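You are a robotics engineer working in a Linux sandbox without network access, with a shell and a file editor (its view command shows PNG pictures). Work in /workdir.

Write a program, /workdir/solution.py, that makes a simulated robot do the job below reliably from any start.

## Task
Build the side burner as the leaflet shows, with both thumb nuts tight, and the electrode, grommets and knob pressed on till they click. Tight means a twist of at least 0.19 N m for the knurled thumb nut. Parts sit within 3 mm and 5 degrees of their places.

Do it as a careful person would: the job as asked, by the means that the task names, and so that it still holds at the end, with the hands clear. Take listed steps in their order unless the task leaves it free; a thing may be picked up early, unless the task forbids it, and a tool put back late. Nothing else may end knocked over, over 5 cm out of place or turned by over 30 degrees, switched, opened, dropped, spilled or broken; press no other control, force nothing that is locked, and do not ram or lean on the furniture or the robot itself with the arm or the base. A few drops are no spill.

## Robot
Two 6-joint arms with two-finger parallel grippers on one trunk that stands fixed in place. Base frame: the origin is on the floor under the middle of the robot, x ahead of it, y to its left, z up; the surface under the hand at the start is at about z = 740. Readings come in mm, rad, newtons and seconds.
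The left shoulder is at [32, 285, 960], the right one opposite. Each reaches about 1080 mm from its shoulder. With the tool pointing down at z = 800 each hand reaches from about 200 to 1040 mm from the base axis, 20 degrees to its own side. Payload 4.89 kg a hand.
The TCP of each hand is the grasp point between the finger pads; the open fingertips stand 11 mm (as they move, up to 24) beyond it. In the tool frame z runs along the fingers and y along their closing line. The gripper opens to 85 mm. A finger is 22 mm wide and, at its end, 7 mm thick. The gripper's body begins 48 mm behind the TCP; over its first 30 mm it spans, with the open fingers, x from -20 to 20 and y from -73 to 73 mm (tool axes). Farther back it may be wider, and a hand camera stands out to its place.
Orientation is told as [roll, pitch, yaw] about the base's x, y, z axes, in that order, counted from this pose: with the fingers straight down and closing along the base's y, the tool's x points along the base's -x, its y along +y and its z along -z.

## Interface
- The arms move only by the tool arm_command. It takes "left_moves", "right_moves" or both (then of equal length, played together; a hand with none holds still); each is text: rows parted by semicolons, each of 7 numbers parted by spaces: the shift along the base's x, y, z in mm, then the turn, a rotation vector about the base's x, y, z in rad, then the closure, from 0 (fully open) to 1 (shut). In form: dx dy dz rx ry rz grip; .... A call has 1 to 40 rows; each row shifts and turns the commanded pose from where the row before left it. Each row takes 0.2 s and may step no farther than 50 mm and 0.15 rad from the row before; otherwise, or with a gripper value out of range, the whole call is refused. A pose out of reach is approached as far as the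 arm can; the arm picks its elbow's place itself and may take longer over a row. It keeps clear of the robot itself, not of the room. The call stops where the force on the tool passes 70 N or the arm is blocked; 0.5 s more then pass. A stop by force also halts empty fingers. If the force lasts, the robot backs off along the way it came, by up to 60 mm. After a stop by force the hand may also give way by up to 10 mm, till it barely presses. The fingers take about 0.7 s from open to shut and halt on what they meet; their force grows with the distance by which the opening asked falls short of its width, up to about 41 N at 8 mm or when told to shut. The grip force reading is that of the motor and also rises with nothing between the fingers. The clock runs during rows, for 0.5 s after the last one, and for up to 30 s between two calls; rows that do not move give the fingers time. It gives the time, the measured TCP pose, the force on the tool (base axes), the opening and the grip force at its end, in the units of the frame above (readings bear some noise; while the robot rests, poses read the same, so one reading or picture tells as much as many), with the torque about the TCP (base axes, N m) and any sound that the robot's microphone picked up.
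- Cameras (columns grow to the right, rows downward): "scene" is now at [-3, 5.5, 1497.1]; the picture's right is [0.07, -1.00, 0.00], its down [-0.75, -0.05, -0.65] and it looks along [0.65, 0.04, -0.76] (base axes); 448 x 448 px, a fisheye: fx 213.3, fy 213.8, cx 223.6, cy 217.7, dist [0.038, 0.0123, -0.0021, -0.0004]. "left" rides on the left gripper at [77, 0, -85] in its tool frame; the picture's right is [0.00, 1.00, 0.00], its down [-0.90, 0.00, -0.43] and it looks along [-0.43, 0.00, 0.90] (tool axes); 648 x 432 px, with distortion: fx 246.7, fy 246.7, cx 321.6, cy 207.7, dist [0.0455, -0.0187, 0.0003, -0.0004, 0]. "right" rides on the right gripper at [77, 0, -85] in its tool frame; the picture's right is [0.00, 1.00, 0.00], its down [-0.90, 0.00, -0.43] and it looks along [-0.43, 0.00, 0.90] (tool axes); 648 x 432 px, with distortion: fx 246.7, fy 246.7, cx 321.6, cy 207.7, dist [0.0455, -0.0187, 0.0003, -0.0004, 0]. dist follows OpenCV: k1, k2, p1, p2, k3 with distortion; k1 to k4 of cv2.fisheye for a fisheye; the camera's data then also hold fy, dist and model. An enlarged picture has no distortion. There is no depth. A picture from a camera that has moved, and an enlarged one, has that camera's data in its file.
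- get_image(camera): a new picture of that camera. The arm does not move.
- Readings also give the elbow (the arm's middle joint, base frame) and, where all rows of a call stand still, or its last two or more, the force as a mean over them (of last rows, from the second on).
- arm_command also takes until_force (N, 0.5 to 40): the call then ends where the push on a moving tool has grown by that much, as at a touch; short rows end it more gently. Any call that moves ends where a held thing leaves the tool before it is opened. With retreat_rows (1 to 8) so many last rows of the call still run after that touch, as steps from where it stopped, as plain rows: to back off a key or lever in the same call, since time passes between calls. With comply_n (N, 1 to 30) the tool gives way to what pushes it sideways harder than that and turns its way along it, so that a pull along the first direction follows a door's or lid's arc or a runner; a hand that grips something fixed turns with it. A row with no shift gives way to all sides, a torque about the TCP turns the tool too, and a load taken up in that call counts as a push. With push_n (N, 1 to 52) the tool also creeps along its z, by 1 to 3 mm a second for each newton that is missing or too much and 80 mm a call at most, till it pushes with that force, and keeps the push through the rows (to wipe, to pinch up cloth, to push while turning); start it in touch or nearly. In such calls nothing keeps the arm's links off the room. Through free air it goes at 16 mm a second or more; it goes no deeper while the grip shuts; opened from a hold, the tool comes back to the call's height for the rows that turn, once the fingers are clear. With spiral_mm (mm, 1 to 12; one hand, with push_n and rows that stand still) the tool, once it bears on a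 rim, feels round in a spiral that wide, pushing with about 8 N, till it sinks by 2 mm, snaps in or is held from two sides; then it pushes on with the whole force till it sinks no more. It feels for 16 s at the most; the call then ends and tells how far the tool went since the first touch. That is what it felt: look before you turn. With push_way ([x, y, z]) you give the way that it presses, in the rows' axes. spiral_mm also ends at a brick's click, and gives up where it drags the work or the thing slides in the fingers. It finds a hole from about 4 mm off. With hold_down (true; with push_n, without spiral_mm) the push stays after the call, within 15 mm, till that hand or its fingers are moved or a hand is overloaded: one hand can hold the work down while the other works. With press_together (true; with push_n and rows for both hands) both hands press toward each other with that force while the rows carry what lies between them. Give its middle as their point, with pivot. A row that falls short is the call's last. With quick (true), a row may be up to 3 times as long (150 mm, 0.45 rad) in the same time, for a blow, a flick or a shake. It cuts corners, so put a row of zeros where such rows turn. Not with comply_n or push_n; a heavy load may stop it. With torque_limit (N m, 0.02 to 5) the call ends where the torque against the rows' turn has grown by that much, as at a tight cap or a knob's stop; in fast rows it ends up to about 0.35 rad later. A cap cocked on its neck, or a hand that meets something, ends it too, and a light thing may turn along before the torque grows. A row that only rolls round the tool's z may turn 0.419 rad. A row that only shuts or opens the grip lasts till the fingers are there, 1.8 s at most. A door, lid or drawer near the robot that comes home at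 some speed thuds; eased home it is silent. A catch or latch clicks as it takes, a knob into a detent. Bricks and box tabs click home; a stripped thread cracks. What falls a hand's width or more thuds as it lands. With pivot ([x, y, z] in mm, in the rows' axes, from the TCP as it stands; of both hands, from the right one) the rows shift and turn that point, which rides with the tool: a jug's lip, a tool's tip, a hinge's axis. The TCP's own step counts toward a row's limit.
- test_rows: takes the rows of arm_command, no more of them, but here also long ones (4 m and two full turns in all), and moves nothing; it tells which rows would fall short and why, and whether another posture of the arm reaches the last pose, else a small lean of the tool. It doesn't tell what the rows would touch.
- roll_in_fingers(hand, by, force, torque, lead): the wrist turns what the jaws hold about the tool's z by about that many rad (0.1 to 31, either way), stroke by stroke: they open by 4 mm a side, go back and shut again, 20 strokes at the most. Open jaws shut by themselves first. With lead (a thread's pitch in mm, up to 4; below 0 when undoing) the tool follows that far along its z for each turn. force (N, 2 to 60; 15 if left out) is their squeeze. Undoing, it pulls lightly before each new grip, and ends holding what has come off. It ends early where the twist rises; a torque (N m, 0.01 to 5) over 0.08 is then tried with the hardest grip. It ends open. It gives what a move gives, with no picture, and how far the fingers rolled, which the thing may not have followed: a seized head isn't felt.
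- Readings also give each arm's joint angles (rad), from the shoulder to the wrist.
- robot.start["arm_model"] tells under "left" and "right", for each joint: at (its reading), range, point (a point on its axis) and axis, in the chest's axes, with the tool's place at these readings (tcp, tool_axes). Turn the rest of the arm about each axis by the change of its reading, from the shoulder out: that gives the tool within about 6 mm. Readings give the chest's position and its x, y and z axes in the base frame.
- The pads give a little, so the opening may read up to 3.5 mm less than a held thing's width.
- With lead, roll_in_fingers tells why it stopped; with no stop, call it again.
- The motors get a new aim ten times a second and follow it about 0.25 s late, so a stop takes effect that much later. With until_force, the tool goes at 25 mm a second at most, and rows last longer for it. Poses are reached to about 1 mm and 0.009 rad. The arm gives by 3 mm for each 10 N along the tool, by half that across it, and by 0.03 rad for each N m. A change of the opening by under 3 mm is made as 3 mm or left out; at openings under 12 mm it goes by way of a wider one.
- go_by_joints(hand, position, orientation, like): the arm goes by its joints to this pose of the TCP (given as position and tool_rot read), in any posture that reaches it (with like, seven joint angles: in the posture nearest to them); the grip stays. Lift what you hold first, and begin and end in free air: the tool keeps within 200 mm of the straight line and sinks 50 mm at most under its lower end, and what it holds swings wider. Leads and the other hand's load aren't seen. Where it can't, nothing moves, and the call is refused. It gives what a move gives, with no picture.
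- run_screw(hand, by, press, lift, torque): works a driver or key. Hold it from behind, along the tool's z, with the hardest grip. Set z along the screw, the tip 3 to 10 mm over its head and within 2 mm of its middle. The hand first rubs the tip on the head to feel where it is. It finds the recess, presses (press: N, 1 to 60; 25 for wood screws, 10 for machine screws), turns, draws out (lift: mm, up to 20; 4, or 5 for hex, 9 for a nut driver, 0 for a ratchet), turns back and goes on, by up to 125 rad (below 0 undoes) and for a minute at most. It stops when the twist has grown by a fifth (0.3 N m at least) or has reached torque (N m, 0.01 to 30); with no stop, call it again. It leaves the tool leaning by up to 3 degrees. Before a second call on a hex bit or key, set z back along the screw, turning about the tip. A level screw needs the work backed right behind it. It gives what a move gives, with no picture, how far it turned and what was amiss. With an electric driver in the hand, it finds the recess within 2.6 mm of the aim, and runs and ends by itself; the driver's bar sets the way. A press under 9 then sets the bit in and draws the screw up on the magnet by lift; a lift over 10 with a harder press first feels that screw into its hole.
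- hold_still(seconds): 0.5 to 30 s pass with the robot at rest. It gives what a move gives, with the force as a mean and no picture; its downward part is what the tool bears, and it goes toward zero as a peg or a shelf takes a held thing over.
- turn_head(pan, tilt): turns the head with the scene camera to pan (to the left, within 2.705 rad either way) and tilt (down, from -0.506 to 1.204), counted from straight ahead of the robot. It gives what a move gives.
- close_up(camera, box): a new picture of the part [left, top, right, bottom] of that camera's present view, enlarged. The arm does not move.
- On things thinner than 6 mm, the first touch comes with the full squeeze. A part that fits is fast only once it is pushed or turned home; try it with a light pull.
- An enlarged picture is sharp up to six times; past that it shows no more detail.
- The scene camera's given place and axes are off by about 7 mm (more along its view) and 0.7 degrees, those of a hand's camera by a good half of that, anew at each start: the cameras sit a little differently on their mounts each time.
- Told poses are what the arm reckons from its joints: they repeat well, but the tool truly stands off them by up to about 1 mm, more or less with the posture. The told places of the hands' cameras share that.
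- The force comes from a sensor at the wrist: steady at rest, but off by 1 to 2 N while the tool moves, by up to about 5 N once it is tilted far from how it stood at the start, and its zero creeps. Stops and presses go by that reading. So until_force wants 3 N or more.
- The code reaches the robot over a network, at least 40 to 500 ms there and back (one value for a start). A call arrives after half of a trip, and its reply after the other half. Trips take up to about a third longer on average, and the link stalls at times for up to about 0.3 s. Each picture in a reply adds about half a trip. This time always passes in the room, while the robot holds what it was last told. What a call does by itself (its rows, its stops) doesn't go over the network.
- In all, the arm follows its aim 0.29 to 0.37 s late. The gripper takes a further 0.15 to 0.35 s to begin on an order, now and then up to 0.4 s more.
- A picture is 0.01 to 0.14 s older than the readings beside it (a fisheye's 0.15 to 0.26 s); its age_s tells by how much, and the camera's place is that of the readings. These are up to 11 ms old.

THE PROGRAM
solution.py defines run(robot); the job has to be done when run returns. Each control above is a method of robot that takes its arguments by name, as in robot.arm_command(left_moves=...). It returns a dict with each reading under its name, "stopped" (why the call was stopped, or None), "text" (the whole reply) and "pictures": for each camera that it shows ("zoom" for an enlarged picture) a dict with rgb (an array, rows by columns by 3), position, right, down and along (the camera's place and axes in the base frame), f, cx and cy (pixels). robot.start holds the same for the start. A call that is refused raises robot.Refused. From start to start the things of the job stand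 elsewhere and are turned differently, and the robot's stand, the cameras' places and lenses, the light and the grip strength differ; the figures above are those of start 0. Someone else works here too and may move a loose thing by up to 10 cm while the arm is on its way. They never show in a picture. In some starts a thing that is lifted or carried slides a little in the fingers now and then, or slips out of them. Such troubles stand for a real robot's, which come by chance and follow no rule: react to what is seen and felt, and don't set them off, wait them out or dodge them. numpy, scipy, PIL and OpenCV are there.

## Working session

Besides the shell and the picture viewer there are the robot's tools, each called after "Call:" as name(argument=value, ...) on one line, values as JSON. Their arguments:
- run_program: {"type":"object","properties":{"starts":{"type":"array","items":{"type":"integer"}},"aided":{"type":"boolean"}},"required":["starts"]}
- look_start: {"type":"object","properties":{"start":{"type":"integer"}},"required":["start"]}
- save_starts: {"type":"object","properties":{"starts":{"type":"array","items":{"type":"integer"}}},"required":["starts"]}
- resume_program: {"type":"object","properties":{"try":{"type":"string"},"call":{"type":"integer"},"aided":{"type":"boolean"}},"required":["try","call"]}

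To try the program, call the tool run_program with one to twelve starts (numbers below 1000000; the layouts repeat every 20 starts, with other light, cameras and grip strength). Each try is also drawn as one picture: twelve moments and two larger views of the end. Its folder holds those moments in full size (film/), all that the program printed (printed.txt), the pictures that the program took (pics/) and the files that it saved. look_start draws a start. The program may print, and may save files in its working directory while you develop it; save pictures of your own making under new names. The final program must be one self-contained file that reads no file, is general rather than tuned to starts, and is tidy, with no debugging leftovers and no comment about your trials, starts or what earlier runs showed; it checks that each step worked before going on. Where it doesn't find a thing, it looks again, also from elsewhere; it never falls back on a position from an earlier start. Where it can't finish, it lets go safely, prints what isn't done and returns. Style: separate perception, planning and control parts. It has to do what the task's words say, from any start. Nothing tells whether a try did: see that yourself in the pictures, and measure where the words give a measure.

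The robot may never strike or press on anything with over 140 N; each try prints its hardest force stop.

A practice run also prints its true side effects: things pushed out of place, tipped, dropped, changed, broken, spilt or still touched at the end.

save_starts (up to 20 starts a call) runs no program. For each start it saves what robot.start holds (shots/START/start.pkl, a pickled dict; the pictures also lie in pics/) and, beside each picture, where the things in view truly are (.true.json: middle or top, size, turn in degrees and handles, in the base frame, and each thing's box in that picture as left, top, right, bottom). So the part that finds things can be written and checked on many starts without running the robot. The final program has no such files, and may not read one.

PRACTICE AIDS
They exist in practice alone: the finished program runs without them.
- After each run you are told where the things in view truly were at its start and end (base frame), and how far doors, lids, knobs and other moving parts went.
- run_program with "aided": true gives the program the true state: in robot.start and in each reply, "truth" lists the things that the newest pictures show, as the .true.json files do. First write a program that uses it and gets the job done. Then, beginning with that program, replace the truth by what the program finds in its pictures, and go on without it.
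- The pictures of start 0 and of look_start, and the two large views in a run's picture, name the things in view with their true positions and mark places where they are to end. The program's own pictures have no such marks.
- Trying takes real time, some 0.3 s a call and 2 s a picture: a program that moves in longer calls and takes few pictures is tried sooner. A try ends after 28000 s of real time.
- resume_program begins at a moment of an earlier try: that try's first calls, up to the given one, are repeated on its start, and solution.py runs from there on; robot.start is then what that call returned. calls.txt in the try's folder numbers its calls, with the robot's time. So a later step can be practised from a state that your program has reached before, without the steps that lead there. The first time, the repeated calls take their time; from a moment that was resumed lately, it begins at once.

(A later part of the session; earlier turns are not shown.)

```bash
cd /workdir/dev; wc -l src/*.py; cat src/30_find.py
```

```text
   127 src/00_base.py
   229 src/10_shapes.py
   164 src/15_kinds.py
   309 src/20_view.py
   498 src/30_find.py
    85 src/50_arm.py
   384 src/60_plan.py
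   167 src/70_hand.py
   365 src/80_job.py
  2328 total


# ======================================================================================
# Perception: finding things
# ======================================================================================

STEEP = 0.8   # a part that tilts more than this lies rather than stands
PILE_TOP = TABLE_Z + 110   # nothing comes to rest higher than this
GUARD_TOPPLED = [spin(yaw) @ turn(EX * math.pi / 2) @ spin(roll)   # on one of its legs, or on the ends of both
                 for yaw in all_round(22) for roll in (0, -0.75 * math.pi)]


def table_tint_in(views):
    """The tint of the table, which is the greenest large surface in the views."""
    plan = Plan((330, -650), (1050, 650), TABLE_Z, 6.0)
    seen = np.vstack([drawn[valid] for drawn, valid in (plan.draw(view, tint(view.logs)) for view in views)])
    greenest = np.percentile(seen[:, 0], 15)
    return np.median(seen[np.abs(seen[:, 0] - greenest) < 0.03], 0)


class Outline:
    """What a view should show of a thing: edges, with the thing's colour inside them and another outside."""

    def __init__(self, view, kind, pose, others, cell):
        shape, eye = kind.shape, pose.local(view.eye)
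        pitch = max(shape.pitch, kind.radius / 9)
        points, tangents = shape.edges(eye, pitch)
        world = pose(points)
        seen = ~view.behind_fingers(world) & ~view.behind(others, world)
        points, tangents, world = points[seen], tangents[seen], world[seen]
        pixel = float(view.pixel_size(pose(kind.middle)))
        self.view, self.grain = view, 2 ** np.clip(round(2 * math.log2(cell / pixel)) / 2, 0, 5)
        self.maps = view.cues(self.grain)
        along = view.project(pose(points + 0.2 * tangents)) - view.project(world)
        direction = np.round(np.arctan2(along[:, 0], -along[:, 1]) / math.pi * DIRECTIONS).astype(int) % DIRECTIONS
        self.points, self.layer, self.weight = world, direction, np.ones(len(world))
        if kind.colour in COLOURS:
            aside = unit(np.cross(tangents, eye - points)) * 1.6 * pixel * self.grain
            probes = np.vstack([points + aside, points - aside])
            rays = unit(probes - eye)
            inside = shape.hides(probes + rays * 2 * kind.radius, eye)
            weight = np.where(inside, 0.5, -0.5)
            weight *= ~view.behind([other for other in others if other.kind.colour == kind.colour],
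                                   pose(probes + rays * 250))
            if kind.shiny:
                depth = pose(probes)[:, 2] - pose(shape.skin)[:, 2].max() + 2.5
                weight *= ~inside | shape.hides(probes - rays * (depth / (rays @ pose.R[2]))[:, None], eye)
            self.points = np.vstack([world, pose(probes)])
            self.layer = np.r_[direction, np.full(len(probes), DIRECTIONS + COLOURS.index(kind.colour))]
            self.weight = np.r_[self.weight, weight]
        self.weight *= pitch / (pixel * self.grain)

    def evidence(self, shifts):
        """For each shift of the thing, what speaks for it less what speaks against it; and the most there could be."""
        pixels = self.view.project(self.points + shifts[:, None])
        cells = np.clip(np.floor((pixels + 0.5) / self.grain) + 1, 0, vec(*self.maps.shape[1::-1]) - 1).astype(int)
        found = self.maps[cells[..., 1], cells[..., 0], self.layer]
        return found @ self.weight / 100, (found != 0) @ np.abs(self.weight)


def grid(span, step, axes=(EX, EY)):
    """Shifts in a disc of the plane of the two axes."""
    ticks = step * np.arange(-(span // step), span // step + 1)
    return np.array([a * axes[0] + b * axes[1] for a in ticks for b in ticks if math.hypot(a, b) <= span + step / 2])


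class Ground:
    """The heights on which a loose part may come to rest: those of the table and of the things' broad tops."""

    def __init__(self, things):
        skin = np.vstack([thing.skin for thing in things])
        self.tops = np.full((520, 720), TABLE_Z, np.float32)
        np.maximum.at(self.tops, self._cells(skin), skin[:, 2])
        self.tops = cv2.erode(cv2.dilate(self.tops, np.ones((3, 3))), np.ones((7, 7)))

    def _cells(self, points):
        cells = np.clip((points[..., :2] - (100, -900)) // 2.5, 0, vec(*self.tops.shape) - 1).astype(int)
        return cells[..., 0], cells[..., 1]

    def under(self, points):
        return self.tops[self._cells(points)]

    def settle(self, skin, shifts):
        """The shifts, each raised or lowered till a thing with this skin rests."""
        skin = skin[np.argsort(skin[:, 2])]
        lowest = skin[np.unique((skin[:, :2] // 5) @ (1000, 1), return_index=True)[1]]
        return shifts + UP * (self.under(lowest + shifts[:, None]) - lowest[:, 2]).max(1)[:, None]


def search(kind, poses, shifts, views, others, cell, ground=None):
    """Each of the poses at its best shift, at rest if the ground is given, with the evidence for it; the best first."""
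    found = []
    for pose in poses:
        tried = ground.settle(pose(kind.shape.skin), shifts) if ground else shifts
        evidence = sum(Outline(view, kind, pose, others, cell).evidence(tried)[0] for view in views)
        best = int(np.argmax(evidence))
        found.append((float(evidence[best]), pose.shifted(tried[best])))
    return sorted(found, key=lambda pair: -pair[0])


def likeness(kind, pose, views, others, cell):
    """The share (-1 to 1) of the evidence for the thing at this pose, and the most evidence that there could be."""
    evidence, most = np.sum([Outline(view, kind, pose, others, cell).evidence(np.zeros((1, 3))) for view in views], 0)
    return float(evidence[0] / max(most[0], 6 * kind.radius / cell)), float(most[0])


def rested(kind, axes, middle, floor):
    """The pose with these axes that has its middle over the given point and its lowest point on the floor."""
    place = middle - axes @ kind.middle
    return Pose((*place[:2], floor - (kind.shape.skin @ axes[2]).min()), axes)


def postures(kind, step, tilts):
    """The axes, about step apart, that a thing of this kind can have at these tilts."""
    def angles(arc):
        return np.linspace(0, arc, max(1, round(arc / step)), endpoint=False)

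    spins = angles(2 * math.pi / kind.sameness) if kind.sameness else [0.0]
    return [turn(heading(angle / max(math.sin(tilt), 1e-6)) * tilt) @ spin(roll)
            for tilt in tilts for angle in angles(2 * math.pi * math.sin(tilt)) for roll in spins]


def best_views(views, point, others, count):
    """The views that show the point largest."""
    showing = [view for view in views if view.shows(point[None], others, 8)[0]]
    return sorted(showing, key=lambda view: norm(view.eye - point) / view.focal[0])[:count]


def traced(kind):
    """The kind with the shape by which its pose is measured most finely."""
    return replace(kind, shape=GUARD_TOP) if kind is GUARD_KIND else kind


def depth_in(slab, thing):
    """How deep the thing reaches into the pan or the board; 0 for anything else."""
    if slab.kind not in (PAN_KIND, BOARD_KIND):
        return 0.0
    return -slab.kind.shape.solids[0].distance(slab.pose.local(thing.skin)).min()


class Finder:
    """Looks for a thing of one kind in some views, among other things that may hide it or bear it."""

    def __init__(self, kind, views, others, cell):
        self.kind, self.views, self.others, self.cell = kind, views, others, cell
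        self.ground = Ground(others)

    def rated(self, pose, free, reach=2.0):
        """The thing fitted to the views from this pose, with its score; and the weight of the evidence for it."""
        reaches = self.cell * np.r_[np.geomspace(reach, 1, round(math.log2(reach)) + 1), 0.7, 0.7]
        pose, support = fit_pose(self.kind, pose, self.views, free, reaches, self.others)
        share, most = likeness(self.kind, pose, self.views, self.others, 0.7 * self.cell)
        if self.kind is GUARD_KIND and pose.tilt < STEEP:
            _, top = fit_pose(traced(self.kind), pose, self.views, free, reaches[-2:], self.others, stiffness=1.0)
            dbg2('pan top',round(share,2),round(support,2),round(top,2),pose(self.kind.middle).round(),round(pose.tilt,2))  #D
            support = 0.5 * support + top - 0.25
        thing = Thing(self.kind, pose)
        seen = np.mean([view.share_shown(thing, self.others) for view in self.views])
        sunk = max(TABLE_Z - thing.skin[:, 2].min(), *(depth_in(other, thing) for other in self.others))
        thing.score = float((share + support) * min(1.0, seen / 0.7) - 0.25 - 0.1 * max(0.0, sunk - 10))
        return thing, thing.score * most

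    def candidates(self, point, span, axes, cell):
        poses = [rested(self.kind, R, point, float(self.ground.under(point))) for R in axes]
        shifts = grid(max(span, 2 * cell), cell)
        return [pose for _, pose in search(self.kind, poses, shifts, self.views, self.others, cell, self.ground)]

    def resting(self, point, span):
        """The best finds within span of the point that rest on a level top."""
        kind, finds = self.kind, []
        for tilt in kind.rests:
            axes = postures(kind, np.clip(3.5 * self.cell / kind.radius, 0.1, 0.45), [tilt])
            free = freedoms((EX, EY), (UP,) if len(axes) > 1 else (), kind.radius)
            finds += [self.rated(pose, free) for pose in self.candidates(point, span, axes, self.cell)[:2]]
        return finds

    def leaning(self, point, span, count=8):
        """The best finds within span of the point that lean on something."""
        kind = self.kind
        step, coarseness = (0.28, max(1.0, 6.0 / self.cell)) if kind.sameness else (0.45, 1.0)
        axes = postures(kind, step, kind.leans) + (GUARD_TOPPLED if kind is GUARD_KIND else [])
        poses = self.candidates(point, span, axes, coarseness * self.cell)[:count]
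        return [self.loosely(pose, 2 * coarseness) for pose in poses]

    def perched(self, point, span, count=8):
        """The best finds within span of the point at any height at which other things may hold them up."""
        kind, skin = self.kind, np.vstack([other.skin for other in self.others])
        top = skin[np.linalg.norm((skin - point)[:, :2], axis=1) < span + kind.radius, 2].max(initial=TABLE_Z)
        poses = [rested(kind, axes, point, floor) for axes in postures(kind, 0.5, kind.rests + kind.leans)
                 for floor in np.arange(TABLE_Z + 7, min(top, PILE_TOP) + 3, 7)]
        found = search(kind, poses, grid(span, 1.5 * self.cell), self.views, self.others, 1.5 * self.cell)
        return [self.loosely(pose, 3.0) for _, pose in found[:count]]

    def loosely(self, pose, reach=2.0):
        """The find near this pose, free to move in all ways; it weighs less than one that rests."""
        free = freedoms(np.eye(3), pose.R.T[:3 if self.kind.sameness else 2], self.kind.radius)
        thing, weight = self.rated(pose, free, reach)
        return thing, 0.87 * weight


def best_find(finds):
    return max(finds, key=lambda find: find[1])[0]


def bright_lines(view):
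    """How surely (0 to 1) each pixel lies on a thin bright line."""
    shine = np.log(view.rgb.astype(np.float32) + 12) @ SHINE
    ridge = cv2.morphologyEx(cv2.GaussianBlur(shine, (0, 0), 0.6), cv2.MORPH_TOPHAT, np.ones((5, 5)))
    return cv2.GaussianBlur(np.clip(ridge / 0.2 - 0.25, 0, 1), (0, 0), 0.7)


class TableMap:
    """The views' colours, redrawn from above and merged."""

    def __init__(self, views, pan, leaflet):
        others = [pan, leaflet]
        self.plan = Plan((280, -760), (1160, 760), TABLE_Z, 3.0)
        self.plan.points[..., 2] = Ground(others).under(self.plan.points) + 12
        self.views, self.others = views, others
        merged = self.merge(
            self.plan, lambda view: np.dstack([*view.colours().values(), np.max(edge_maps(view.logs, 1), 0)]))
        self.colours = dict(zip((*COLOURS, "edged"), np.moveaxis(merged, -1, 0)))
        self.colours["edged"] *= PAN.solids[0].distance(pan.pose.local(self.plan.points - UP * 16)) < -3
        _, labels, stats, _ = cv2.connectedComponentsWithStats((self.colours["table"] > 0.6).astype(np.uint8))
        green = np.argwhere(labels == 1 + np.argmax(stats[1:, cv2.CC_STAT_AREA]))[:, ::-1]
        whole = cv2.fillConvexPoly(np.zeros(labels.shape, np.uint8), cv2.convexHull(green.astype(np.int32)), 1)
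        self.on_table = cv2.erode(whole, np.ones((11, 11)), borderValue=0)
        behind = self.plan.cells(leaflet.pose([(-3, -214, 0), (-3, 214, 0), (600, 360, 0), (600, -360, 0)]))
        cv2.fillConvexPoly(self.on_table, np.round(behind).astype(np.int32), 0)

    def merge(self, plan, image_of):
        total, weights = 0.0, 1e-3
        for view in self.views:
            drawn, valid = plan.draw(view, image_of(view))
            valid[valid] = ~view.behind(self.others, plan.points[valid])
            weight = (valid * (300 / np.linalg.norm(plan.points - view.eye, axis=-1)) ** 4)[..., None]
            total, weights = total + weight * drawn.reshape(valid.shape + (-1,)), weights + weight
        return (total / weights).astype(np.float32)

    def without(self, plan, image, things):
        """The image, drawn on the plan, with the places of the things wiped out."""
        image = image * cv2.resize(self.on_table, image.shape[::-1])
        for thing in things:
            for column, row in np.unique(np.round(plan.cells(thing.skin)).astype(int), axis=0):
                cv2.circle(image, (column, row), 2, 0, -1)
        return image

    def spots(self, colour, radius, count, taken):
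        """Points around which, within radius, there is most of the colour, apart from the things taken."""
        present = self.without(self.plan, self.colours[colour], taken)
        cells = round(radius / self.plan.cell)
        disc = cv2.getStructuringElement(cv2.MORPH_ELLIPSE, (2 * cells + 1, 2 * cells + 1)).astype(np.float32)
        cover = cv2.GaussianBlur(cv2.filter2D(present, -1, disc / disc.sum()), (0, 0), 0.25 * cells)
        cover -= 0.7 * cv2.GaussianBlur(present, (0, 0), 2 * cells)
        points = []
        while len(points) < count and cover.max() > 0.04:
            peak = np.unravel_index(np.argmax(cover), cover.shape)[::-1]
            points.append(self.plan.points[peak[::-1]])
            cv2.circle(cover, tuple(map(int, peak)), round(1.7 * cells), 0, -1)
        return points

    def guard_poses(self, count, taken):
        """Poses at which thin bright lines, at the height of a wind guard's top edge, meet at a right angle."""
        plan = Plan((280, -760), (1160, 760), TABLE_Z + GUARD_HEIGHT, 2.0)
        lines = cv2.morphologyEx(self.merge(plan, bright_lines)[..., 0], cv2.MORPH_TOPHAT, np.ones((5, 5)))
        lines, length = self.without(plan, lines, taken), round(GUARD_LEG / plan.cell)

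        def leg(angle):
            kernel = np.zeros((2 * length + 1, 2 * length + 1), np.uint8)
            end = length * (1 + heading(angle)[:2])
            cv2.line(kernel, (length, length), tuple(map(int, np.round(end))), 255, 1, cv2.LINE_AA)
            return np.maximum(cv2.filter2D(lines, -1, np.float32(kernel / kernel.sum())), 0)

        best, best_angle, poses = np.zeros_like(lines), np.zeros_like(lines), []
        for first in np.linspace(0, math.pi / 2, 30, endpoint=False):
            angles = first + all_round(4)
            legs = [leg(angle) for angle in angles]
            for angle, one, other in zip(angles, legs, legs[1:] + legs):
                best_angle[one * other > best] = angle
                best = np.maximum(best, one * other)
        for _ in range(count):
            row, column = map(int, np.unravel_index(np.argmax(best), best.shape))
            poses.append(Pose(plan.place((column, row)) - UP * GUARD_HEIGHT, spin(best_angle[row, column])))
            cv2.circle(best, (column, row), 12, 0, -1)
        return poses


def find_leaflet(views, pan):
    """The leaflet, which stands somewhere behind the pan and faces the robot."""
    poses = [Pose((pan.p[0] + 200, pan.p[1], TABLE_Z), spin(angle)) for angle in np.arange(-0.6, 0.61, 0.1)]
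    others = [Thing(PAN_KIND, pan)]
    pose = search(LEAFLET_KIND, poses, grid(220, 12), views, others, 12)[0][1]
    pose, _ = fit_pose(LEAFLET_KIND, pose, views, freedoms((EX, EY), (UP,), 200), (20, 10, 5, 3), others)
    return Thing(LEAFLET_KIND, pose, likeness(LEAFLET_KIND, pose, views, others, 5)[0])


def overlapping(a, b):
    """Whether the two things can't both be there."""
    if norm(a.middle - b.middle) > a.kind.radius + b.kind.radius:
        return False
    small, large = sorted((a, b), key=lambda thing: thing.kind.radius)
    if small.kind is large.kind and norm(a.middle - b.middle) < 0.8 * a.kind.radius:
        return True
    if large.kind in (PAN_KIND, BOARD_KIND):
        return depth_in(large, small) > 10
    least = 2.5 if large.kind is GUARD_KIND else 0.35 * min(small.kind.radius, 16)
    return np.linalg.norm(large.skin - small.middle, axis=1).min() < least


def survey_finder(kind, point, views, others):
    """A finder with the views of the table that show this point best; None if none of them shows it."""
    showing = best_views(views, point + UP * 5, others, 4 if kind is GUARD_KIND else 3)
    return Finder(kind, showing, others, np.clip(kind.radius / 25, 1.5, 5)) if showing else None


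def hinted_finds(kind, count, table, things, lost):
    """Things that may be of this kind, at the places where the table's map hints at one."""
    alike, finds = [thing for thing in things if thing.kind.colour == kind.colour], []
    if kind is GUARD_KIND:
        spots = [pose(kind.middle) for pose in table.guard_poses(count + 3, alike)]
    else:
        radius = kind.radius * (0.75 if kind.radius < 25 else 0.95)
        spots = table.spots(kind.colour, radius, count + 3, alike)
        if lost and kind.colour == "pale":
            spots += table.spots("edged", radius, 14, [thing for thing in things if thing.kind is not PAN_KIND])
    for spot in spots:
        finder, span = survey_finder(kind, spot, table.views, things), np.clip(0.5 * kind.radius, 16, 40)
        if finder:
            leaning = finder.leaning(spot, span) if lost and kind.sameness else []
            finds.append(best_find(finder.resting(spot, span) + leaning))
    return finds


def fallen_finds(lost, table, things):
    """Things that may be the large part that was lost, in any posture near where it fell."""
    kind, spot = lost.kind, vec(*lost.middle[:2], TABLE_Z + PAN_HEIGHT)
    finder = Finder(kind, best_views(table.views, spot, [], 5), things, kind.radius / 25)
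    return [thing for thing, _ in finder.resting(spot, 120) + finder.leaning(spot, 120, 24)] if finder.views else []


def find_things(scene, table, mistaken=()):
    """Adds the things that are missing to the scene, as far as they can be found, and gives them.

    Finds like the mistaken ones are passed over.
    """
    def possible(thing):
        return thing.score > 0.1 and not any(overlapping(thing, other) for other in (*scene.around(), *mistaken))

    known = len(scene.others)
    for kind in sorted(filter(scene.missing, (BOARD_KIND, *PART_KINDS)), key=lambda kind: -kind.radius):
        lost = scene.lost if scene.lost and scene.lost.kind is kind else None
        finds = hinted_finds(kind, scene.missing(kind), table, scene.around(), lost)
        if lost and kind.sameness and not any(thing.score > 0.7 and possible(thing) for thing in finds):
            finds += fallen_finds(lost, table, scene.around())
        for thing in finds:
            thing.score += 0.2 * bool(lost and norm((thing.middle - lost.middle)[:2]) < 150)
        for thing in sorted(finds, key=lambda thing: -thing.score):
            dbg2('   ',kind.name,thing.middle,round(thing.pose.tilt,2),round(thing.score,2))  #D
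            if scene.missing(kind) and possible(thing):
                scene.others.append(thing)
    return scene.others[known:]


def still_there(thing, views, others):
    """Whether the views show the thing at its place, or don't show that place at all."""
    finder = thing.kind is not LEAFLET_KIND and survey_finder(thing.kind, thing.middle, views, others)
    return not finder or finder.rated(thing.pose, freedoms((EX, EY)))[0].score > 0.2


def follow_pan(scene, views):
    """Brings the pan's pose up to date if it has been shifted."""
    def fitted(pose, reaches):
        return fit_pose(PAN_KIND, pose, views, LEVEL, reaches, scene.loose(LEAFLET_KIND), scene.filled)

    known = scene.pan.pose
    views = best_views(views, known.p + UP * 60, [], 4)
    if views:
        turned = [known @ Pose(R=spin(angle)) for angle in np.arange(-0.48, 0.49, 0.04)]
        rough = search(PAN_KIND, turned, grid(120, 4), views, [], 4)[0][1]
        pose, support = max(fitted(known, (3, 1.5, 1)), fitted(rough, (6, 3, 1.5, 1)), key=lambda fit: fit[1])
        dbg2('    pan', pose.p - known.p, pose.yaw - known.yaw, support, rough.p - known.p)  #D
        if support > 0.2 and norm(pose(STEM) - known(STEM)) + norm(pose.p - known.p) > 3:
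            scene.pan.pose = pose


def take_stock(scene, views):
    """Drops from the scene what these views of the whole table don't bear out. Gives their map."""
    follow_pan(scene, views)
    scene.others = [thing for thing in scene.others if still_there(thing, views, scene.around(thing))]
    return TableMap(views, scene.pan, *scene.loose(LEAFLET_KIND))


def with_pointer(pose, views):
    """A knob's pose, turned about its axis as its red pointer shows; None where that isn't seen."""
    spots = grid(13, 0.25)
    points = pose(spots + UP * KNOB_TOP)
    red = np.zeros(len(spots))
    for view in views:
        if unit(view.eye - points[0]) @ pose.axis > 0.4:
            redness = view.sample(view.rgb, view.project(points)[None])[0] @ (1, -0.5, -0.5)
            red += (redness - np.median(redness)) * ~view.behind_fingers(points)
    peak = np.percentile(red, 98)
    stripe = spots[red > 0.5 * peak]
    if peak < 15 or not 250 < len(stripe) < 900:
        return None
    along = np.linalg.eigh(np.cov(stripe.T))[1][:, -1]
    outward = unit(stripe.mean(0))
    return pose @ Pose(R=spin(bearing(-(along * np.sign(along @ outward) + 0.25 * outward))))


def examine(thing, views, scene, span, least_score):
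    """The thing as close views show it within span of its supposed place; None if it isn't there."""
    kind, others, astray = thing.kind, scene.around(thing), span > 20
    span = max(span, 45 if kind is GUARD_KIND else 0.25 * kind.radius)
    finder = Finder(kind, views, others, np.clip(max(kind.radius, span) / 25, 0.8, 2.5))
    finds = finder.resting(thing.middle, span)
    finds += [finder.loosely(pose) for pose in (thing.pose, best_find(finds).pose)]
    finds += finder.leaning(thing.middle, span)
    if astray and not kind.sameness and best_find(finds).score < 0.7:
        finds += finder.perched(thing.middle, span)
    for seat in scene.free(seat for seat in SEATS if seat.kind is kind and seat.fixing != "rest"):
        home = scene.pan.pose @ seat.pose
        if norm(home(kind.middle) - thing.middle) < span + 10:
            poses = [home.shifted(UP * gap) for gap in np.arange(0, seat.depth, 2)]
            seated = [finder.rated(pose, freedoms(np.eye(3)))
                      for _, pose in search(kind, poses, grid(4, finder.cell), views, others, finder.cell)]
            finds += [(part, weight * (1.3 if scene.has_entered(part, seat) else 1)) for part, weight in seated]
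    found = best_find(finds)
    dbg2('    examined', [(round(t.pose.tilt,2),round(t.score,2),round(w)) for t,w in sorted(finds,key=lambda f:-f[1])[:5]])  #D
    if found.score < least_score:
        return None
    if not kind.sameness:
        axes = spin(bearing(found.pose.axis)) @ turn(EY * found.pose.tilt)
        found.pose = Pose(found.middle - axes @ kind.middle, axes)
    if kind is GUARD_KIND and found.pose.tilt < 0.03:
        found.pose, _ = fit_pose(traced(kind), found.pose, views, LEVEL, (2, 1), others)
    if kind is KNOB_KIND and found.pose.tilt < STEEP:
        found.pose = with_pointer(found.pose, views)
    return found if found.pose else None


def confirm(thing, view, others):
    """The level shift that brings the thing to where the view shows it; None if it isn't near its place."""
    kind = traced(thing.kind) if thing.pose.tilt < 0.2 else thing.kind
    pose, support = fit_pose(kind, thing.pose, [view], freedoms((EX, EY)), (2.5, 1.5, 0.8), others, stiffness=1.0)
    seen = support - 0.3 if kind.shape.line_width else likeness(kind, pose, [view], others, 0.8)[0]
    dbg('    confirm',(pose.p-thing.pose.p).round(2),round(support,2),round(seen,2))  #D
    return pose.p - thing.pose.p if seen > 0 else None


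def held_pose(thing, view, others):
    """Where the view shows a thing that is supposed to be in the fingers at its pose; None if it can't tell.

    Between the pads it can only have slid along them, and turned about its axis or the line on which they close.
    """
    kind, (across, closing, along) = traced(thing.kind), view.tool.R.T
    rolls = np.arange(-0.16, 0.17, 0.08) if kind is BASE_KIND else [0.0]
    free = freedoms((across, closing, along), (closing, thing.pose.axis)[:min(2, len(rolls))], kind.radius)
    if kind is GROMMET_KIND:
        share = min(1.0, view.opening / kind.handles[0].width)
        kind = replace(kind, shape=Squashed(kind.shape, closing @ thing.pose.R, share))
    reaches, pad = (2.5, 1.5, 1, 0.7), thing.pose.local(view.tool(UP * 18))
    fits = [fit_pose(kind, thing.pose, [view], free[:, :3], reaches, stiffness=3)]
    if thing.kind is not GUARD_KIND:
        turned = [thing.pose.nudged(np.r_[0, 0, 0, closing * angle], pad) @ Pose(R=spin(roll))
                  for angle in np.arange(-0.32, 0.33, 0.08) for roll in rolls]
        slid = search(kind, turned, grid(7, 0.8, (across, along)), [view], others, 0.85)[:9]
        fits += [fit_pose(kind, pose, [view], free, reaches, stiffness=3) for _, pose in slid]

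    def merit(fit):
        turned_by = norm(turn_of(fit[0].R @ thing.pose.R.T))
        return fit[1] - 0.015 * norm(fit[0](pad) - thing.pose(pad)) - 0.2 * turned_by - 0.04 * (turned_by > 1e-6)

    pose, support = max(fits, key=merit)
    dbg('    held',*[(np.round(view.tool.R.T@(p(pad)-thing.pose(pad)),2),np.round(view.tool.R.T@turn_of(p.R@thing.pose.R.T),2)[1:],round(e,2)) for p,e in (fits[0],max(fits[1:] or fits,key=merit))])  #D
    if kind is KNOB_KIND:
        pose = with_pointer(pose, [view]) or pose
    return pose if support > 0.2 else None


def sits(thing, view, others):
    """Whether the view shows a part at the pose that it should have."""
    kind = traced(thing.kind)
    pose, support = fit_pose(kind, thing.pose, [view], freedoms((EX, EY)), (1.5, 1, 0.7), others, stiffness=1.0)
    share, _ = likeness(thing.kind, pose, [view], others, np.clip(kind.radius / 35, 0.6, 1.8))
    dbg('    sits', pose.p - thing.pose.p, support, share, view.share_shown(thing, others))  #D
    if kind is KNOB_KIND:
        pose = with_pointer(pose, [view]) or pose
        dbg('    pointer', math.degrees(wrap(pose.yaw - thing.pose.yaw)))  #D
    return support + share > 0.45 and not apart(pose, thing.pose, 2.5, 0.065)


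def track_pan(scene, wide, close, others):
    """The pan's pose from a wide view, refined where a close view looks; None if it isn't near its place."""
    pose, support = fit_pose(PAN_KIND, scene.pan.pose, [wide], LEVEL, (6, 3, 1.5, 1), others, scene.filled)
    near, fit = fit_pose(PAN_KIND, pose, [close], freedoms((EX, EY)), (1.5, 1, 0.7), others, scene.filled, 3.0)
    dbg('    pan',(pose.p-scene.pan.pose.p).round(2),round(pose.yaw-scene.pan.pose.yaw,4),round(support,2),(near.p-pose.p).round(2),round(fit,2))  #D
    return near if support > 0.22 else None
```

```bash
cd /workdir/dev; cat src/80_job.py
```

```text
# ======================================================================================
# The job
# ======================================================================================

SPARE_TRANSFERS = 14   # for each step
MOST_SHOVES = 2        # so that the pan stays near its place
NUT_TORQUE = 0.3       # N m


class Builder:
    """Does the leaflet's steps in their order, with one hand at a time while the other one is parked."""

    def __init__(self, robot):
        self.hands = [Hand(robot, side) for side in ("left", "right")]
        self.scene = None
        self.surveys = self.shoves = 0
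        self.in_doubt = False   # whether things may lie elsewhere than the scene says

    # ---- Moving about

    def park(self, hand):
        if not hand.parked:
            route = self.scene and Room(self.scene.around()).route(hand.arm, hand.pose, hand.parking, hand.blocks)
            hand.go(*(route or [hand.pose.shifted(UP * max(0, 950 - hand.pose.p[2])), hand.parking]))
            hand.parked = True

    def call_on(self, hand):
        """Leaves the table to this hand."""
        for other in self.hands:
            if other is not hand:
                self.park(other)

    def travel(self, hand, target):
        self.call_on(hand)
        route = Room(self.scene.around()).route(hand.arm, hand.pose, target, hand.blocks)
        if route is None:
            hand.failed_at.append(target)
            raise Trouble(f"the {hand.side} hand has no way to its next place")
        hand.go(*route)

    # ---- Looking about

    def tour(self, hand, poses):
        """Pictures from poses high over the table."""
        self.call_on(hand)
        hand.asked_opening, views = FULL_OPENING, []
        for pose in filter(None, map(hand.arm.within_reach, poses)):
            route = Room(self.scene.around()).route(hand.arm, hand.pose, pose, hand.blocks) if self.scene else [pose]
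            if route:
                hand.go(*route)
                views.append(hand.look())
        return views

    def find_pan(self, views):
        """The bare pan's rough pose from these views, or else from new ones."""
        more = (view for hand in self.hands for view in self.tour(hand, survey_poses(hand.arm)))
        pan = next(filter(None, map(spot_pan, itertools.chain(views, more))), None)
        if pan is None:
            raise Trouble("the pan isn't to be seen")
        return pan

    def calibrate(self, hand, pan):
        """Finds how the hand's camera sits on its mount. Gives the pan's pose and the views."""
        for _ in range(3):
            views = self.tour(hand, calibration_poses(hand.arm, pan))
            mount, fitted, fits = calibrate(views, pan)
            dbg('calibrated', hand.side, mount.p, turn_of(mount.R), fitted.p, fitted.yaw, np.array(fits) * 10)  #D
            if len(fits) > 4 and min(fits) > 0.15:
                hand.mount = mount
                return fitted, views
            pan = self.find_pan(views[::-1])
        raise Trouble(f"the {hand.side} camera doesn't show the pan well")

    def prepare(self):
        """Calibrates the cameras on the pan and finds all things."""
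        pan, close, wide = self.find_pan([hand.first_view for hand in self.hands]), [], []
        for hand in self.hands:
            pan, of_pan = self.calibrate(hand, pan)
            of_table = self.tour(hand, survey_poses(hand.arm))
            hand.table_tint = table_tint_in(of_table)
            for view in of_pan + of_table:
                view.table_tint = hand.table_tint
            close, wide = close + of_pan, wide + of_table
        self.scene = Scene(pan)
        self.scene.others.append(find_leaflet(wide, pan))
        self.scene.table = take_stock(self.scene, close + wide)
        find_things(self.scene, self.scene.table)
        dbg_scene(self.scene)  #D

    def survey(self):
        """Looks over the table anew, for the things that aren't where they were."""
        views = []
        for hand in sorted(self.hands, key=lambda hand: hand.parked):
            poses = pan_poses(hand.arm, self.scene.pan.pose, self.surveys) + survey_poses(hand.arm, self.surveys)
            views += self.tour(hand, poses)
        self.surveys, self.in_doubt = self.surveys + 1, False
        table, mistaken = take_stock(self.scene, views), []
        for _ in range(4):
            wrong = [thing for thing in find_things(self.scene, table, mistaken) if not self.study(thing)]
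            mistaken += wrong
            if not wrong:
                break
        for seat in self.scene.free(self.scene.next_step):
            part = Thing(seat.kind, self.scene.pan.pose @ seat.pose)
            if self.scene.missing(seat.kind) and not any(overlapping(part, other) for other in self.scene.others):
                self.scene.others.append(part)
                self.study(part)
        dbg_scene(self.scene)  #D

    def hand_near(self, thing):
        return min(self.hands, key=lambda hand: norm(thing.middle - hand.arm.hub) + 100 * hand.parked)

    def close_views(self, hand, thing, border):
        """Enlarged pictures of the thing, from two directions."""
        hand.asked_opening = FULL_OPENING
        for pose in viewpoints(hand, thing, self.scene.around(thing), 2):
            self.travel(hand, pose)
            yield hand.look(thing.skin, border)

    def study(self, thing, hand=None):
        """Looks closely at a loose part, if need be also around it, to update its pose. Tells whether it is there."""
        hand = hand or self.hand_near(thing)

        def found_within(span, least_score):
            views = list(self.close_views(hand, thing, span + 4))
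            found = examine(thing, views, self.scene, span, least_score) if views else None
            dbg_thing('studied', hand, thing, found)  #D
            thing.pose = found.pose if found else thing.pose
            return bool(found)

        there = found_within(10, 0.42) or (found_within(40, 0.18) and found_within(10, 0.18))
        if not there:
            self.scene.others.remove(thing)
        return there

    # ---- Handling

    def consider(self, thing, plan):
        """The transfer that plan gives for the thing, once the hand that is to make it has looked at it closely."""
        hand = self.hand_near(thing)
        for _ in self.hands:
            if not self.study(thing, hand):
                self.in_doubt = True
                raise Trouble(f"the {thing.kind.name} isn't where it was seen")
            transfer = plan(self.hands, self.scene, thing)
            if transfer is None or transfer.hand is hand:
                break
            hand = transfer.hand
        return transfer

    def choose(self, step):
        """The next transfer that brings a part nearer to one of the step's free seats, or makes room for that."""
        scene, kind = self.scene, step[0].kind
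        if self.in_doubt or not scene.loose(kind):
            self.survey()
        pairs = sorted((min(((norm(thing.pose.p - scene.pan.pose(seat.pose.p)), thing, seat)
                             for seat in scene.free(step)), key=lambda pair: pair[0]) for thing in scene.loose(kind)),
                       key=lambda pair: pair[0])
        for _, thing, seat in pairs:
            plans = [(thing, functools.partial(plan_step, seat=seat))]
            plans += [(neighbour, plan_aside) for neighbour in neighbours(thing, scene)]
            transfer = next(filter(None, itertools.starmap(self.consider, plans)), None)
            if transfer:
                return transfer
        self.in_doubt = True
        for thing in scene.loose(kind)[:1]:
            self.shove_pan_off(thing)
        raise Trouble(f"no {kind.name} is to be seen within reach")

    def shove_pan_off(self, thing):
        """Makes room for the fingers if the part lies against the pan."""
        plan = plan_shove(self.hands, self.scene, thing)
        if plan and self.shoves < MOST_SHOVES:
            hand, tool, way = plan
            hand.asked_opening = 0.0
            self.travel(hand, tool.shifted(run_up(tool)))
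            if not hand.feel(tool.shifted(UP * 20), tool, 20.0):
                self.shoves += 1
                hand.shove(way)
            hand.let_go(0.0)

    def take(self, transfer):
        """Grips the part."""
        hand, thing, handle = transfer.hand, transfer.thing, transfer.handle
        back = run_up(thing.pose @ transfer.hold)
        hand.asked_opening = handle.opening
        self.travel(hand, (thing.pose @ transfer.hold).shifted(back))
        shift = confirm(thing, hand.look(thing.skin), self.scene.around(thing))
        if shift is None:
            hand.failed_at.append(hand.pose)
            raise Trouble(f"the {thing.kind.name} has moved")
        thing.pose = thing.pose.shifted(shift)
        grasp = thing.pose @ transfer.hold
        if hand.feel(grasp.shifted(0.5 * back), grasp, 20.0):
            hand.failed_at.append(grasp)
            raise Trouble(f"the fingers met something on their way to the {thing.kind.name}")
        hand.set_opening(max(0.0, handle.width - handle.give - thing.kind.squeeze))
        dbg_hand('gripped', hand, grasp)  #D
        if not hand.grips() or hand.opening > handle.width + 4:
            hand.failed_at.append(grasp)
            raise Trouble(f"the fingers didn't get the {thing.kind.name}")
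        self.scene.others.remove(thing)
        hand.kind, hand.hold, hand.snapped = thing.kind, transfer.hold, False

    def check_hold(self, hand):
        """Looks at how the part sits in the fingers."""
        if hand.grips():
            view = hand.look(hand.held.skin, 8)
            seen = held_pose(hand.held, view, self.scene.around())
            dbg_thing('held', hand, hand.held, seen and Thing(hand.kind, seen))  #D
            if seen:
                hand.hold = seen.inverse() @ view.tool
        if not hand.grips():
            raise Trouble(f"the {hand.kind.name} has left the fingers")

    def carry(self, hand, goal, target):
        """Carries the part over its target and looks at both. Gives the tool's pose at which the part is there."""
        scene = self.scene
        hand.go(hand.pose.shifted(UP * LIFT), speed=100)
        self.travel(hand, (target @ hand.hold).shifted(UP * goal.rise))
        self.check_hold(hand)
        if goal.seat:
            views = hand.look(), hand.look(target(hand.kind.shape.skin), 35)
            pan = track_pan(scene, *views, [hand.held, *scene.others])
            if pan is None:
                self.in_doubt = True
                raise Trouble("the pan isn't where it was")
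            target = pan @ scene.pan.pose.inverse() @ target
            scene.pan.pose = pan
        return target @ hand.hold

    def insert(self, hand, seat, home):
        """Lowers the held part till it has entered its seat. Tells whether it has."""
        def gap():
            return hand.measured.p[2] - home.p[2]

        home = dbg_disturb(home)  #D
        touched = hand.feel(home.shifted(UP * (seat.depth + 3)), home.shifted(UP * -7))
        dbg_hand('touched', hand, home)  #D
        if not touched or not hand.grips() or gap() > seat.depth + 4:
            return False
        if gap() > (1.0 if seat.fixing == "rest" else seat.free_gap):
            hand.push(8.0)
            hand.push(2.0)
            dbg_hand('pushed', hand, home)  #D
        if gap() > seat.free_gap:
            hand.push(10.0, spiral_mm=3.5)
            dbg_hand('spiral', hand, home)  #D
            hand.push(2.0)
            dbg_hand('eased', hand, home)  #D
        if hand.popped:
            raise Trouble("a push fit has come loose")
        return gap() <= seat.free_gap

    def fix(self, hand, seat, clicked_before=False):
        """Screws or presses home a part that has entered its seat. Tells whether it is then as fast as it should be."""
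        if seat.fixing == "screw":
            hand.kind = None
            return any(hand.screw(STUD_PITCH, NUT_TORQUE) for _ in range(5))
        return seat.fixing == "rest" or hand.press_home(clicked_before)

    def put(self, transfer):
        """Brings the held part into its seat."""
        hand, scene, seat = transfer.hand, self.scene, transfer.goal.seat
        in_pan = scene.pan.pose.inverse() @ transfer.target
        fixed = scene.has_entered(transfer.thing, seat) and self.fix(hand, seat, seat in scene.clicked)
        scene.clicked.discard(seat)
        for _ in range(3):
            if hand.kind and not fixed:
                home = self.carry(hand, transfer.goal, scene.pan.pose @ in_pan)
                fixed = self.insert(hand, seat, home) and self.fix(hand, seat)
        if hand.kind and not fixed:
            hand.failed_at.append(hand.pose)
            self.in_doubt = True
            raise Trouble(f"the {seat.kind.name} doesn't go in")
        hand.let_go(max(transfer.handle.opening, hand.opening))
        part = Thing(seat.kind, scene.pan.pose @ in_pan)
        scene.others.append(part)
        views = itertools.chain([hand.look(part.skin, 10)], self.close_views(hand, part, 10))
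        dbg_thing('built', hand, part, part)  #D
        fixed, hand.snapped = fixed and (hand.snapped or seat.fixing != "press"), False
        if not fixed or not any(sits(part, view, scene.around(part)) for view in views):
            raise Trouble(f"the {seat.kind.name} doesn't sit as it should")
        scene.others.remove(part)
        scene.filled.append(seat)

    def set_down(self, hand, home):
        """Lowers the held part till it rests, which it should with the tool at home, and lets go of it."""
        hand.feel(home.shifted(UP * 3), home.shifted(UP * -8))
        dbg_hand('set down', hand, home)  #D
        part = hand.held
        hand.let_go(hand.opening + 12)
        self.scene.others.append(part)

    def recover(self, transfer):
        """Frees the hand after a trouble: a held part goes back to where it came from, or else straight down."""
        hand, origin = transfer.hand, transfer.thing.pose
        with contextlib.suppress(*SETBACKS):
            if hand.kind and hand.grips():
                self.set_down(hand, self.carry(hand, Goal({origin: 0.0}), origin))
        if hand.kind:
            self.in_doubt, self.scene.lost = True, hand.held
        with contextlib.suppress(*SETBACKS):
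            if hand.kind and hand.grips():
                floor = hand.pose.shifted(UP * (TABLE_Z - 5 - hand.held.skin[:, 2].min()))
                hand.feel(floor.shifted(UP * 10), floor)
        with contextlib.suppress(*SETBACKS):
            if hand.kind or hand.pose.p[2] < (origin @ transfer.hold).p[2] + LIFT:
                hand.let_go(min(FULL_OPENING, max(transfer.handle.opening, hand.opening + 5)))

    def advance(self, step):
        """Makes one transfer for the step."""
        transfer = None
        try:
            dbg_checkpoint(self)  #D
            transfer = self.choose(step)
            dbg_transfer(transfer)  #D
            self.take(transfer)
            if transfer.goal.seat:
                self.put(transfer)
            else:
                self.set_down(transfer.hand, self.carry(transfer.hand, transfer.goal, transfer.target))
        except SETBACKS as trouble:
            print(f"Trying anew, as {trouble}.")  #F
            dbg_trouble(trouble)  #D
            if transfer:
                self.recover(transfer)
        if any(hand.popped for hand in self.hands):
            self.scene.reopen()
            for hand in self.hands:
                hand.popped = False

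    def complete(self, step):
        """Works at the step till its seats are filled or an earlier one has come undone."""
        for hand in self.hands:
            hand.failed_at.clear()
        for _ in range(SPARE_TRANSFERS + 2 * len(step)):
            self.advance(step)
            if self.scene.next_step is not step:
                return
        raise Trouble(f"the {step[0].kind.name} can't be built in")

    def build(self):
        """Gives the seats that are left without their part."""
        try:
            self.prepare()
            for _ in range(3 * len(STEPS)):
                if self.scene.next_step:
                    self.complete(self.scene.next_step)
        except SETBACKS as trouble:
            print(f"Giving up, as {trouble}.")
        for hand in self.hands:
            with contextlib.suppress(*SETBACKS):
                self.park(hand)
        return self.scene.free(SEATS) if self.scene else SEATS


def run(robot):
    builder = Builder(robot)  #F
    builder = dbg_builder(robot)  #D
    left = builder.build()
    print("Not done: " + ", ".join(seat.kind.name for seat in left) if left else "The burner is built.")
    dbg_end()  #D
```

```bash
cd /workdir/dev; cat y5.py; cat u7.py; cat C.py; ls cases | head -80
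```

```text
from C import *
import S
c=Case('drop_030-818_681'); sc=c.scene; V=c.survey; log=[]
sc.lost=Thing(c.kind,Pose(vec(*c.d['at'])-c.kind.middle))
S.dbg2=lambda *a:print(*map(S._fmt,a)) if 'pan' not in a[0] and a[1]=='wind guard' and a[4]>0.15 else None
t0=time.time(); tb=take_stock(sc,V); print([t.middle.round() for t in sc.loose(c.kind)]); base=list(sc.others); new=find_things(sc,tb); print(time.time()-t0)
sc.others=base
th=Thing(c.kind,Pose(c.centre-c.kind.middle)); sc.others.append(th); r=examine(th,c.close[:2],sc,10,0.1); sc.others.remove(th); print(r.middle,r.score,r.pose.R)
fd=survey_finder(c.kind,r.middle,V,sc.around()); t,w=fd.rated(r.pose,freedoms((EX,EY))); print('at truth',t.score,w)
ims=[]
for v in fd.views[:4]+c.close[:2]:
    q=int(max(30,1.8*c.kind.radius/float(v.pixel_size(r.middle)))); im=cv2.copyMakeBorder(v.rgb[...,::-1],900,900,900,900,0); u,w=(v.project(r.middle)+900).astype(int)
    ims.append(cv2.resize(im[w-q:w+q,u-q:u+q],(330,330),interpolation=cv2.INTER_CUBIC))
cv2.imwrite('/workdir/pics/m.png',np.vstack([np.hstack(ims[:3]),np.hstack(ims[3:6])]))
from C import *
import S
def one(f):
    c=Case(f); sc=c.scene; t0=time.time(); log=[]
    pl=[]; S.dbg2=lambda *a:pl.append(a) if "pan" in a[0] else log.append(a) if a[1]==c.kind.name else None
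    sc.lost=Thing(c.kind,Pose(vec(*c.d['at'])-c.kind.middle)); before=list(sc.others); V=c.survey
    st=[]
    for t in before:
        fd=t.kind is not LEAFLET_KIND and survey_finder(t.kind,t.middle,V,sc.around(t))
        if fd: st.append((t.kind.name,round(fd.rated(t.pose,freedoms((EX,EY)))[0].score,2),c.tag))
    find_things(sc,take_stock(sc,V))
    good=[a for a in log if norm(a[2]-c.centre)<max(10,0.2*c.kind.radius)]; bad=[a for a in log if norm(a[2]-c.centre)>max(20,0.4*c.kind.radius)]
    ok=any(t.kind is c.kind and t not in before and norm(t.middle-c.centre)<max(10,0.2*c.kind.radius) for t in sc.others)
    return c.tag,ok,good and good[0][2:],bad and bad[0][2:],time.time()-t0,st,c.centre,pl
if __name__=='__main__':
    fs=[f for f in files('drop') if not sys.argv[1:] or any(a in f for a in sys.argv[1:])]
    R=pmap(one,fs); pickle.dump(R,open('/tmp/r7.pkl','wb'))
    for tag,ok,g,b,t,st,ce,pl in R:
        if not pl or norm(pl[0][1])>1.5 or pl[0][3]<0.3 or norm(pl[0][4])>8: print("PAN",tag,pl and pl[0][1:])
        if not ok or not g or g[2]<0.5 or (b and g[2]-b[2]<0.3) or len(fs)<12: print(tag,ok,g and (round(norm(g[0]-ce)),g[1],g[2]),b and (b[0].round(),b[1],b[2]),round(t))
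    print('ok',sum(r[1] for r in R),len(R),'time',np.mean([r[4] for r in R]),max(r[4] for r in R))
    for k in sorted({s[0] for r in R for s in r[5]}):
        a=sorted(s[1] for r in R for s in r[5] if s[0]==k); print(k,len(a),a[:6],np.median(a))
from S import *
import sys, multiprocessing as mp
cv2.setNumThreads(1)
def mkview(x):
    side,pic,op,mp_,mR,tt=x; pic=dict(pic); pic['rgb']=cv2.imdecode(pic['rgb'],1); return View(pic,op,Pose(mp_,mR),tt)
class Case:
    def __init__(s,f):
        f=f if f.endswith('.pkl') else _g.glob(f'/workdir/dev/cases/*{f}.pkl')[0]
        d=s.d=pickle.load(open(f,'rb')); s.name=f.split('/')[-1][:-4]; s.kind=_KINDS[d['kind']]; s.scene=_scene_of(d['state'])
        s.centre=vec(*d['truth']['centre']); s.tilt=d['truth']['tilt']; s.close=[mkview(x) for x in d['close']]
        s.pose=Pose(*d['pose']) if 'pose' in d else None
        s.others=[t for t in s.scene.around() if not(t.kind is s.kind and norm(t.middle-s.centre)<15)]
        s.tag=f"{s.name.split('_',1)[1]} {s.kind.name.split()[-1][:4]} z{s.centre[2]:.0f} T{s.tilt:.0f}"
    @property
    def survey(s): return [mkview(x) for x in s.d['survey']]
    def err(s,t):
        tl=math.degrees(t.pose.tilt); e=abs(tl-s.tilt)
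        if s.kind is GUARD_KIND: e=min(e,abs(180-tl-s.tilt))
        return norm(t.middle-s.centre),e
def files(p): return sorted(_g.glob(f'/workdir/dev/cases/{p}*.pkl'))
def pmap(f,xs):
    with mp.Pool(2) as p: return p.map(f,xs,1)
__all__=[k for k in list(globals()) if not k.startswith('__')]
built_019-102_113.pkl
built_019-102_152.pkl
built_019-102_173.pkl
built_019-102_195.pkl
built_019-102_216.pkl
built_019-102_243.pkl
built_019-102_260.pkl
built_019-102_277.pkl
built_019-102_294.pkl
built_019-102_312.pkl
built_019-102_329.pkl
built_019-102_351.pkl
built_019-102_72.pkl
built_019-102_92.pkl
built_019-113_110.pkl
built_019-113_131.pkl
built_019-113_196.pkl
built_019-113_217.pkl
built_019-113_240.pkl
built_019-113_261.pkl
built_019-113_282.pkl
built_019-113_303.pkl
built_019-113_321.pkl
built_019-113_338.pkl
built_019-113_355.pkl
built_019-113_373.pkl
built_019-113_428.pkl
built_019-113_450.pkl
built_021-103_113.pkl
built_021-103_135.pkl
built_021-103_156.pkl
built_021-103_177.pkl
built_021-103_198.pkl
built_021-103_219.pkl
built_021-103_237.pkl
built_021-103_254.pkl
built_021-103_349.pkl
built_021-103_367.pkl
built_021-103_422.pkl
built_021-103_444.pkl
built_021-103_72.pkl
built_021-103_93.pkl
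built_021-104_136.pkl
built_021-104_465.pkl
built_021-104_72.pkl
built_021-105_114.pkl
built_021-105_441.pkl
built_021-105_72.pkl
built_021-108_180.pkl
built_021-108_216.pkl
built_021-108_237.pkl
built_021-108_301.pkl
built_021-108_326.pkl
built_021-108_72.pkl
built_021-108_93.pkl
built_021-109_122.pkl
built_021-109_429.pkl
built_021-109_72.pkl
built_021-111_463.pkl
built_021-111_72.pkl
built_021-111_93.pkl
built_021-116_465.pkl
built_021-116_72.pkl
built_021-116_95.pkl
built_021-117_126.pkl
built_021-117_147.pkl
built_021-117_167.pkl
built_021-117_188.pkl
built_021-117_209.pkl
built_021-117_230.pkl
built_021-117_251.pkl
built_021-117_269.pkl
built_021-117_286.pkl
built_021-117_305.pkl
built_021-117_323.pkl
built_021-117_340.pkl
built_021-117_362.pkl
built_021-117_77.pkl
built_021-118_464.pkl
built_021-118_72.pkl
```

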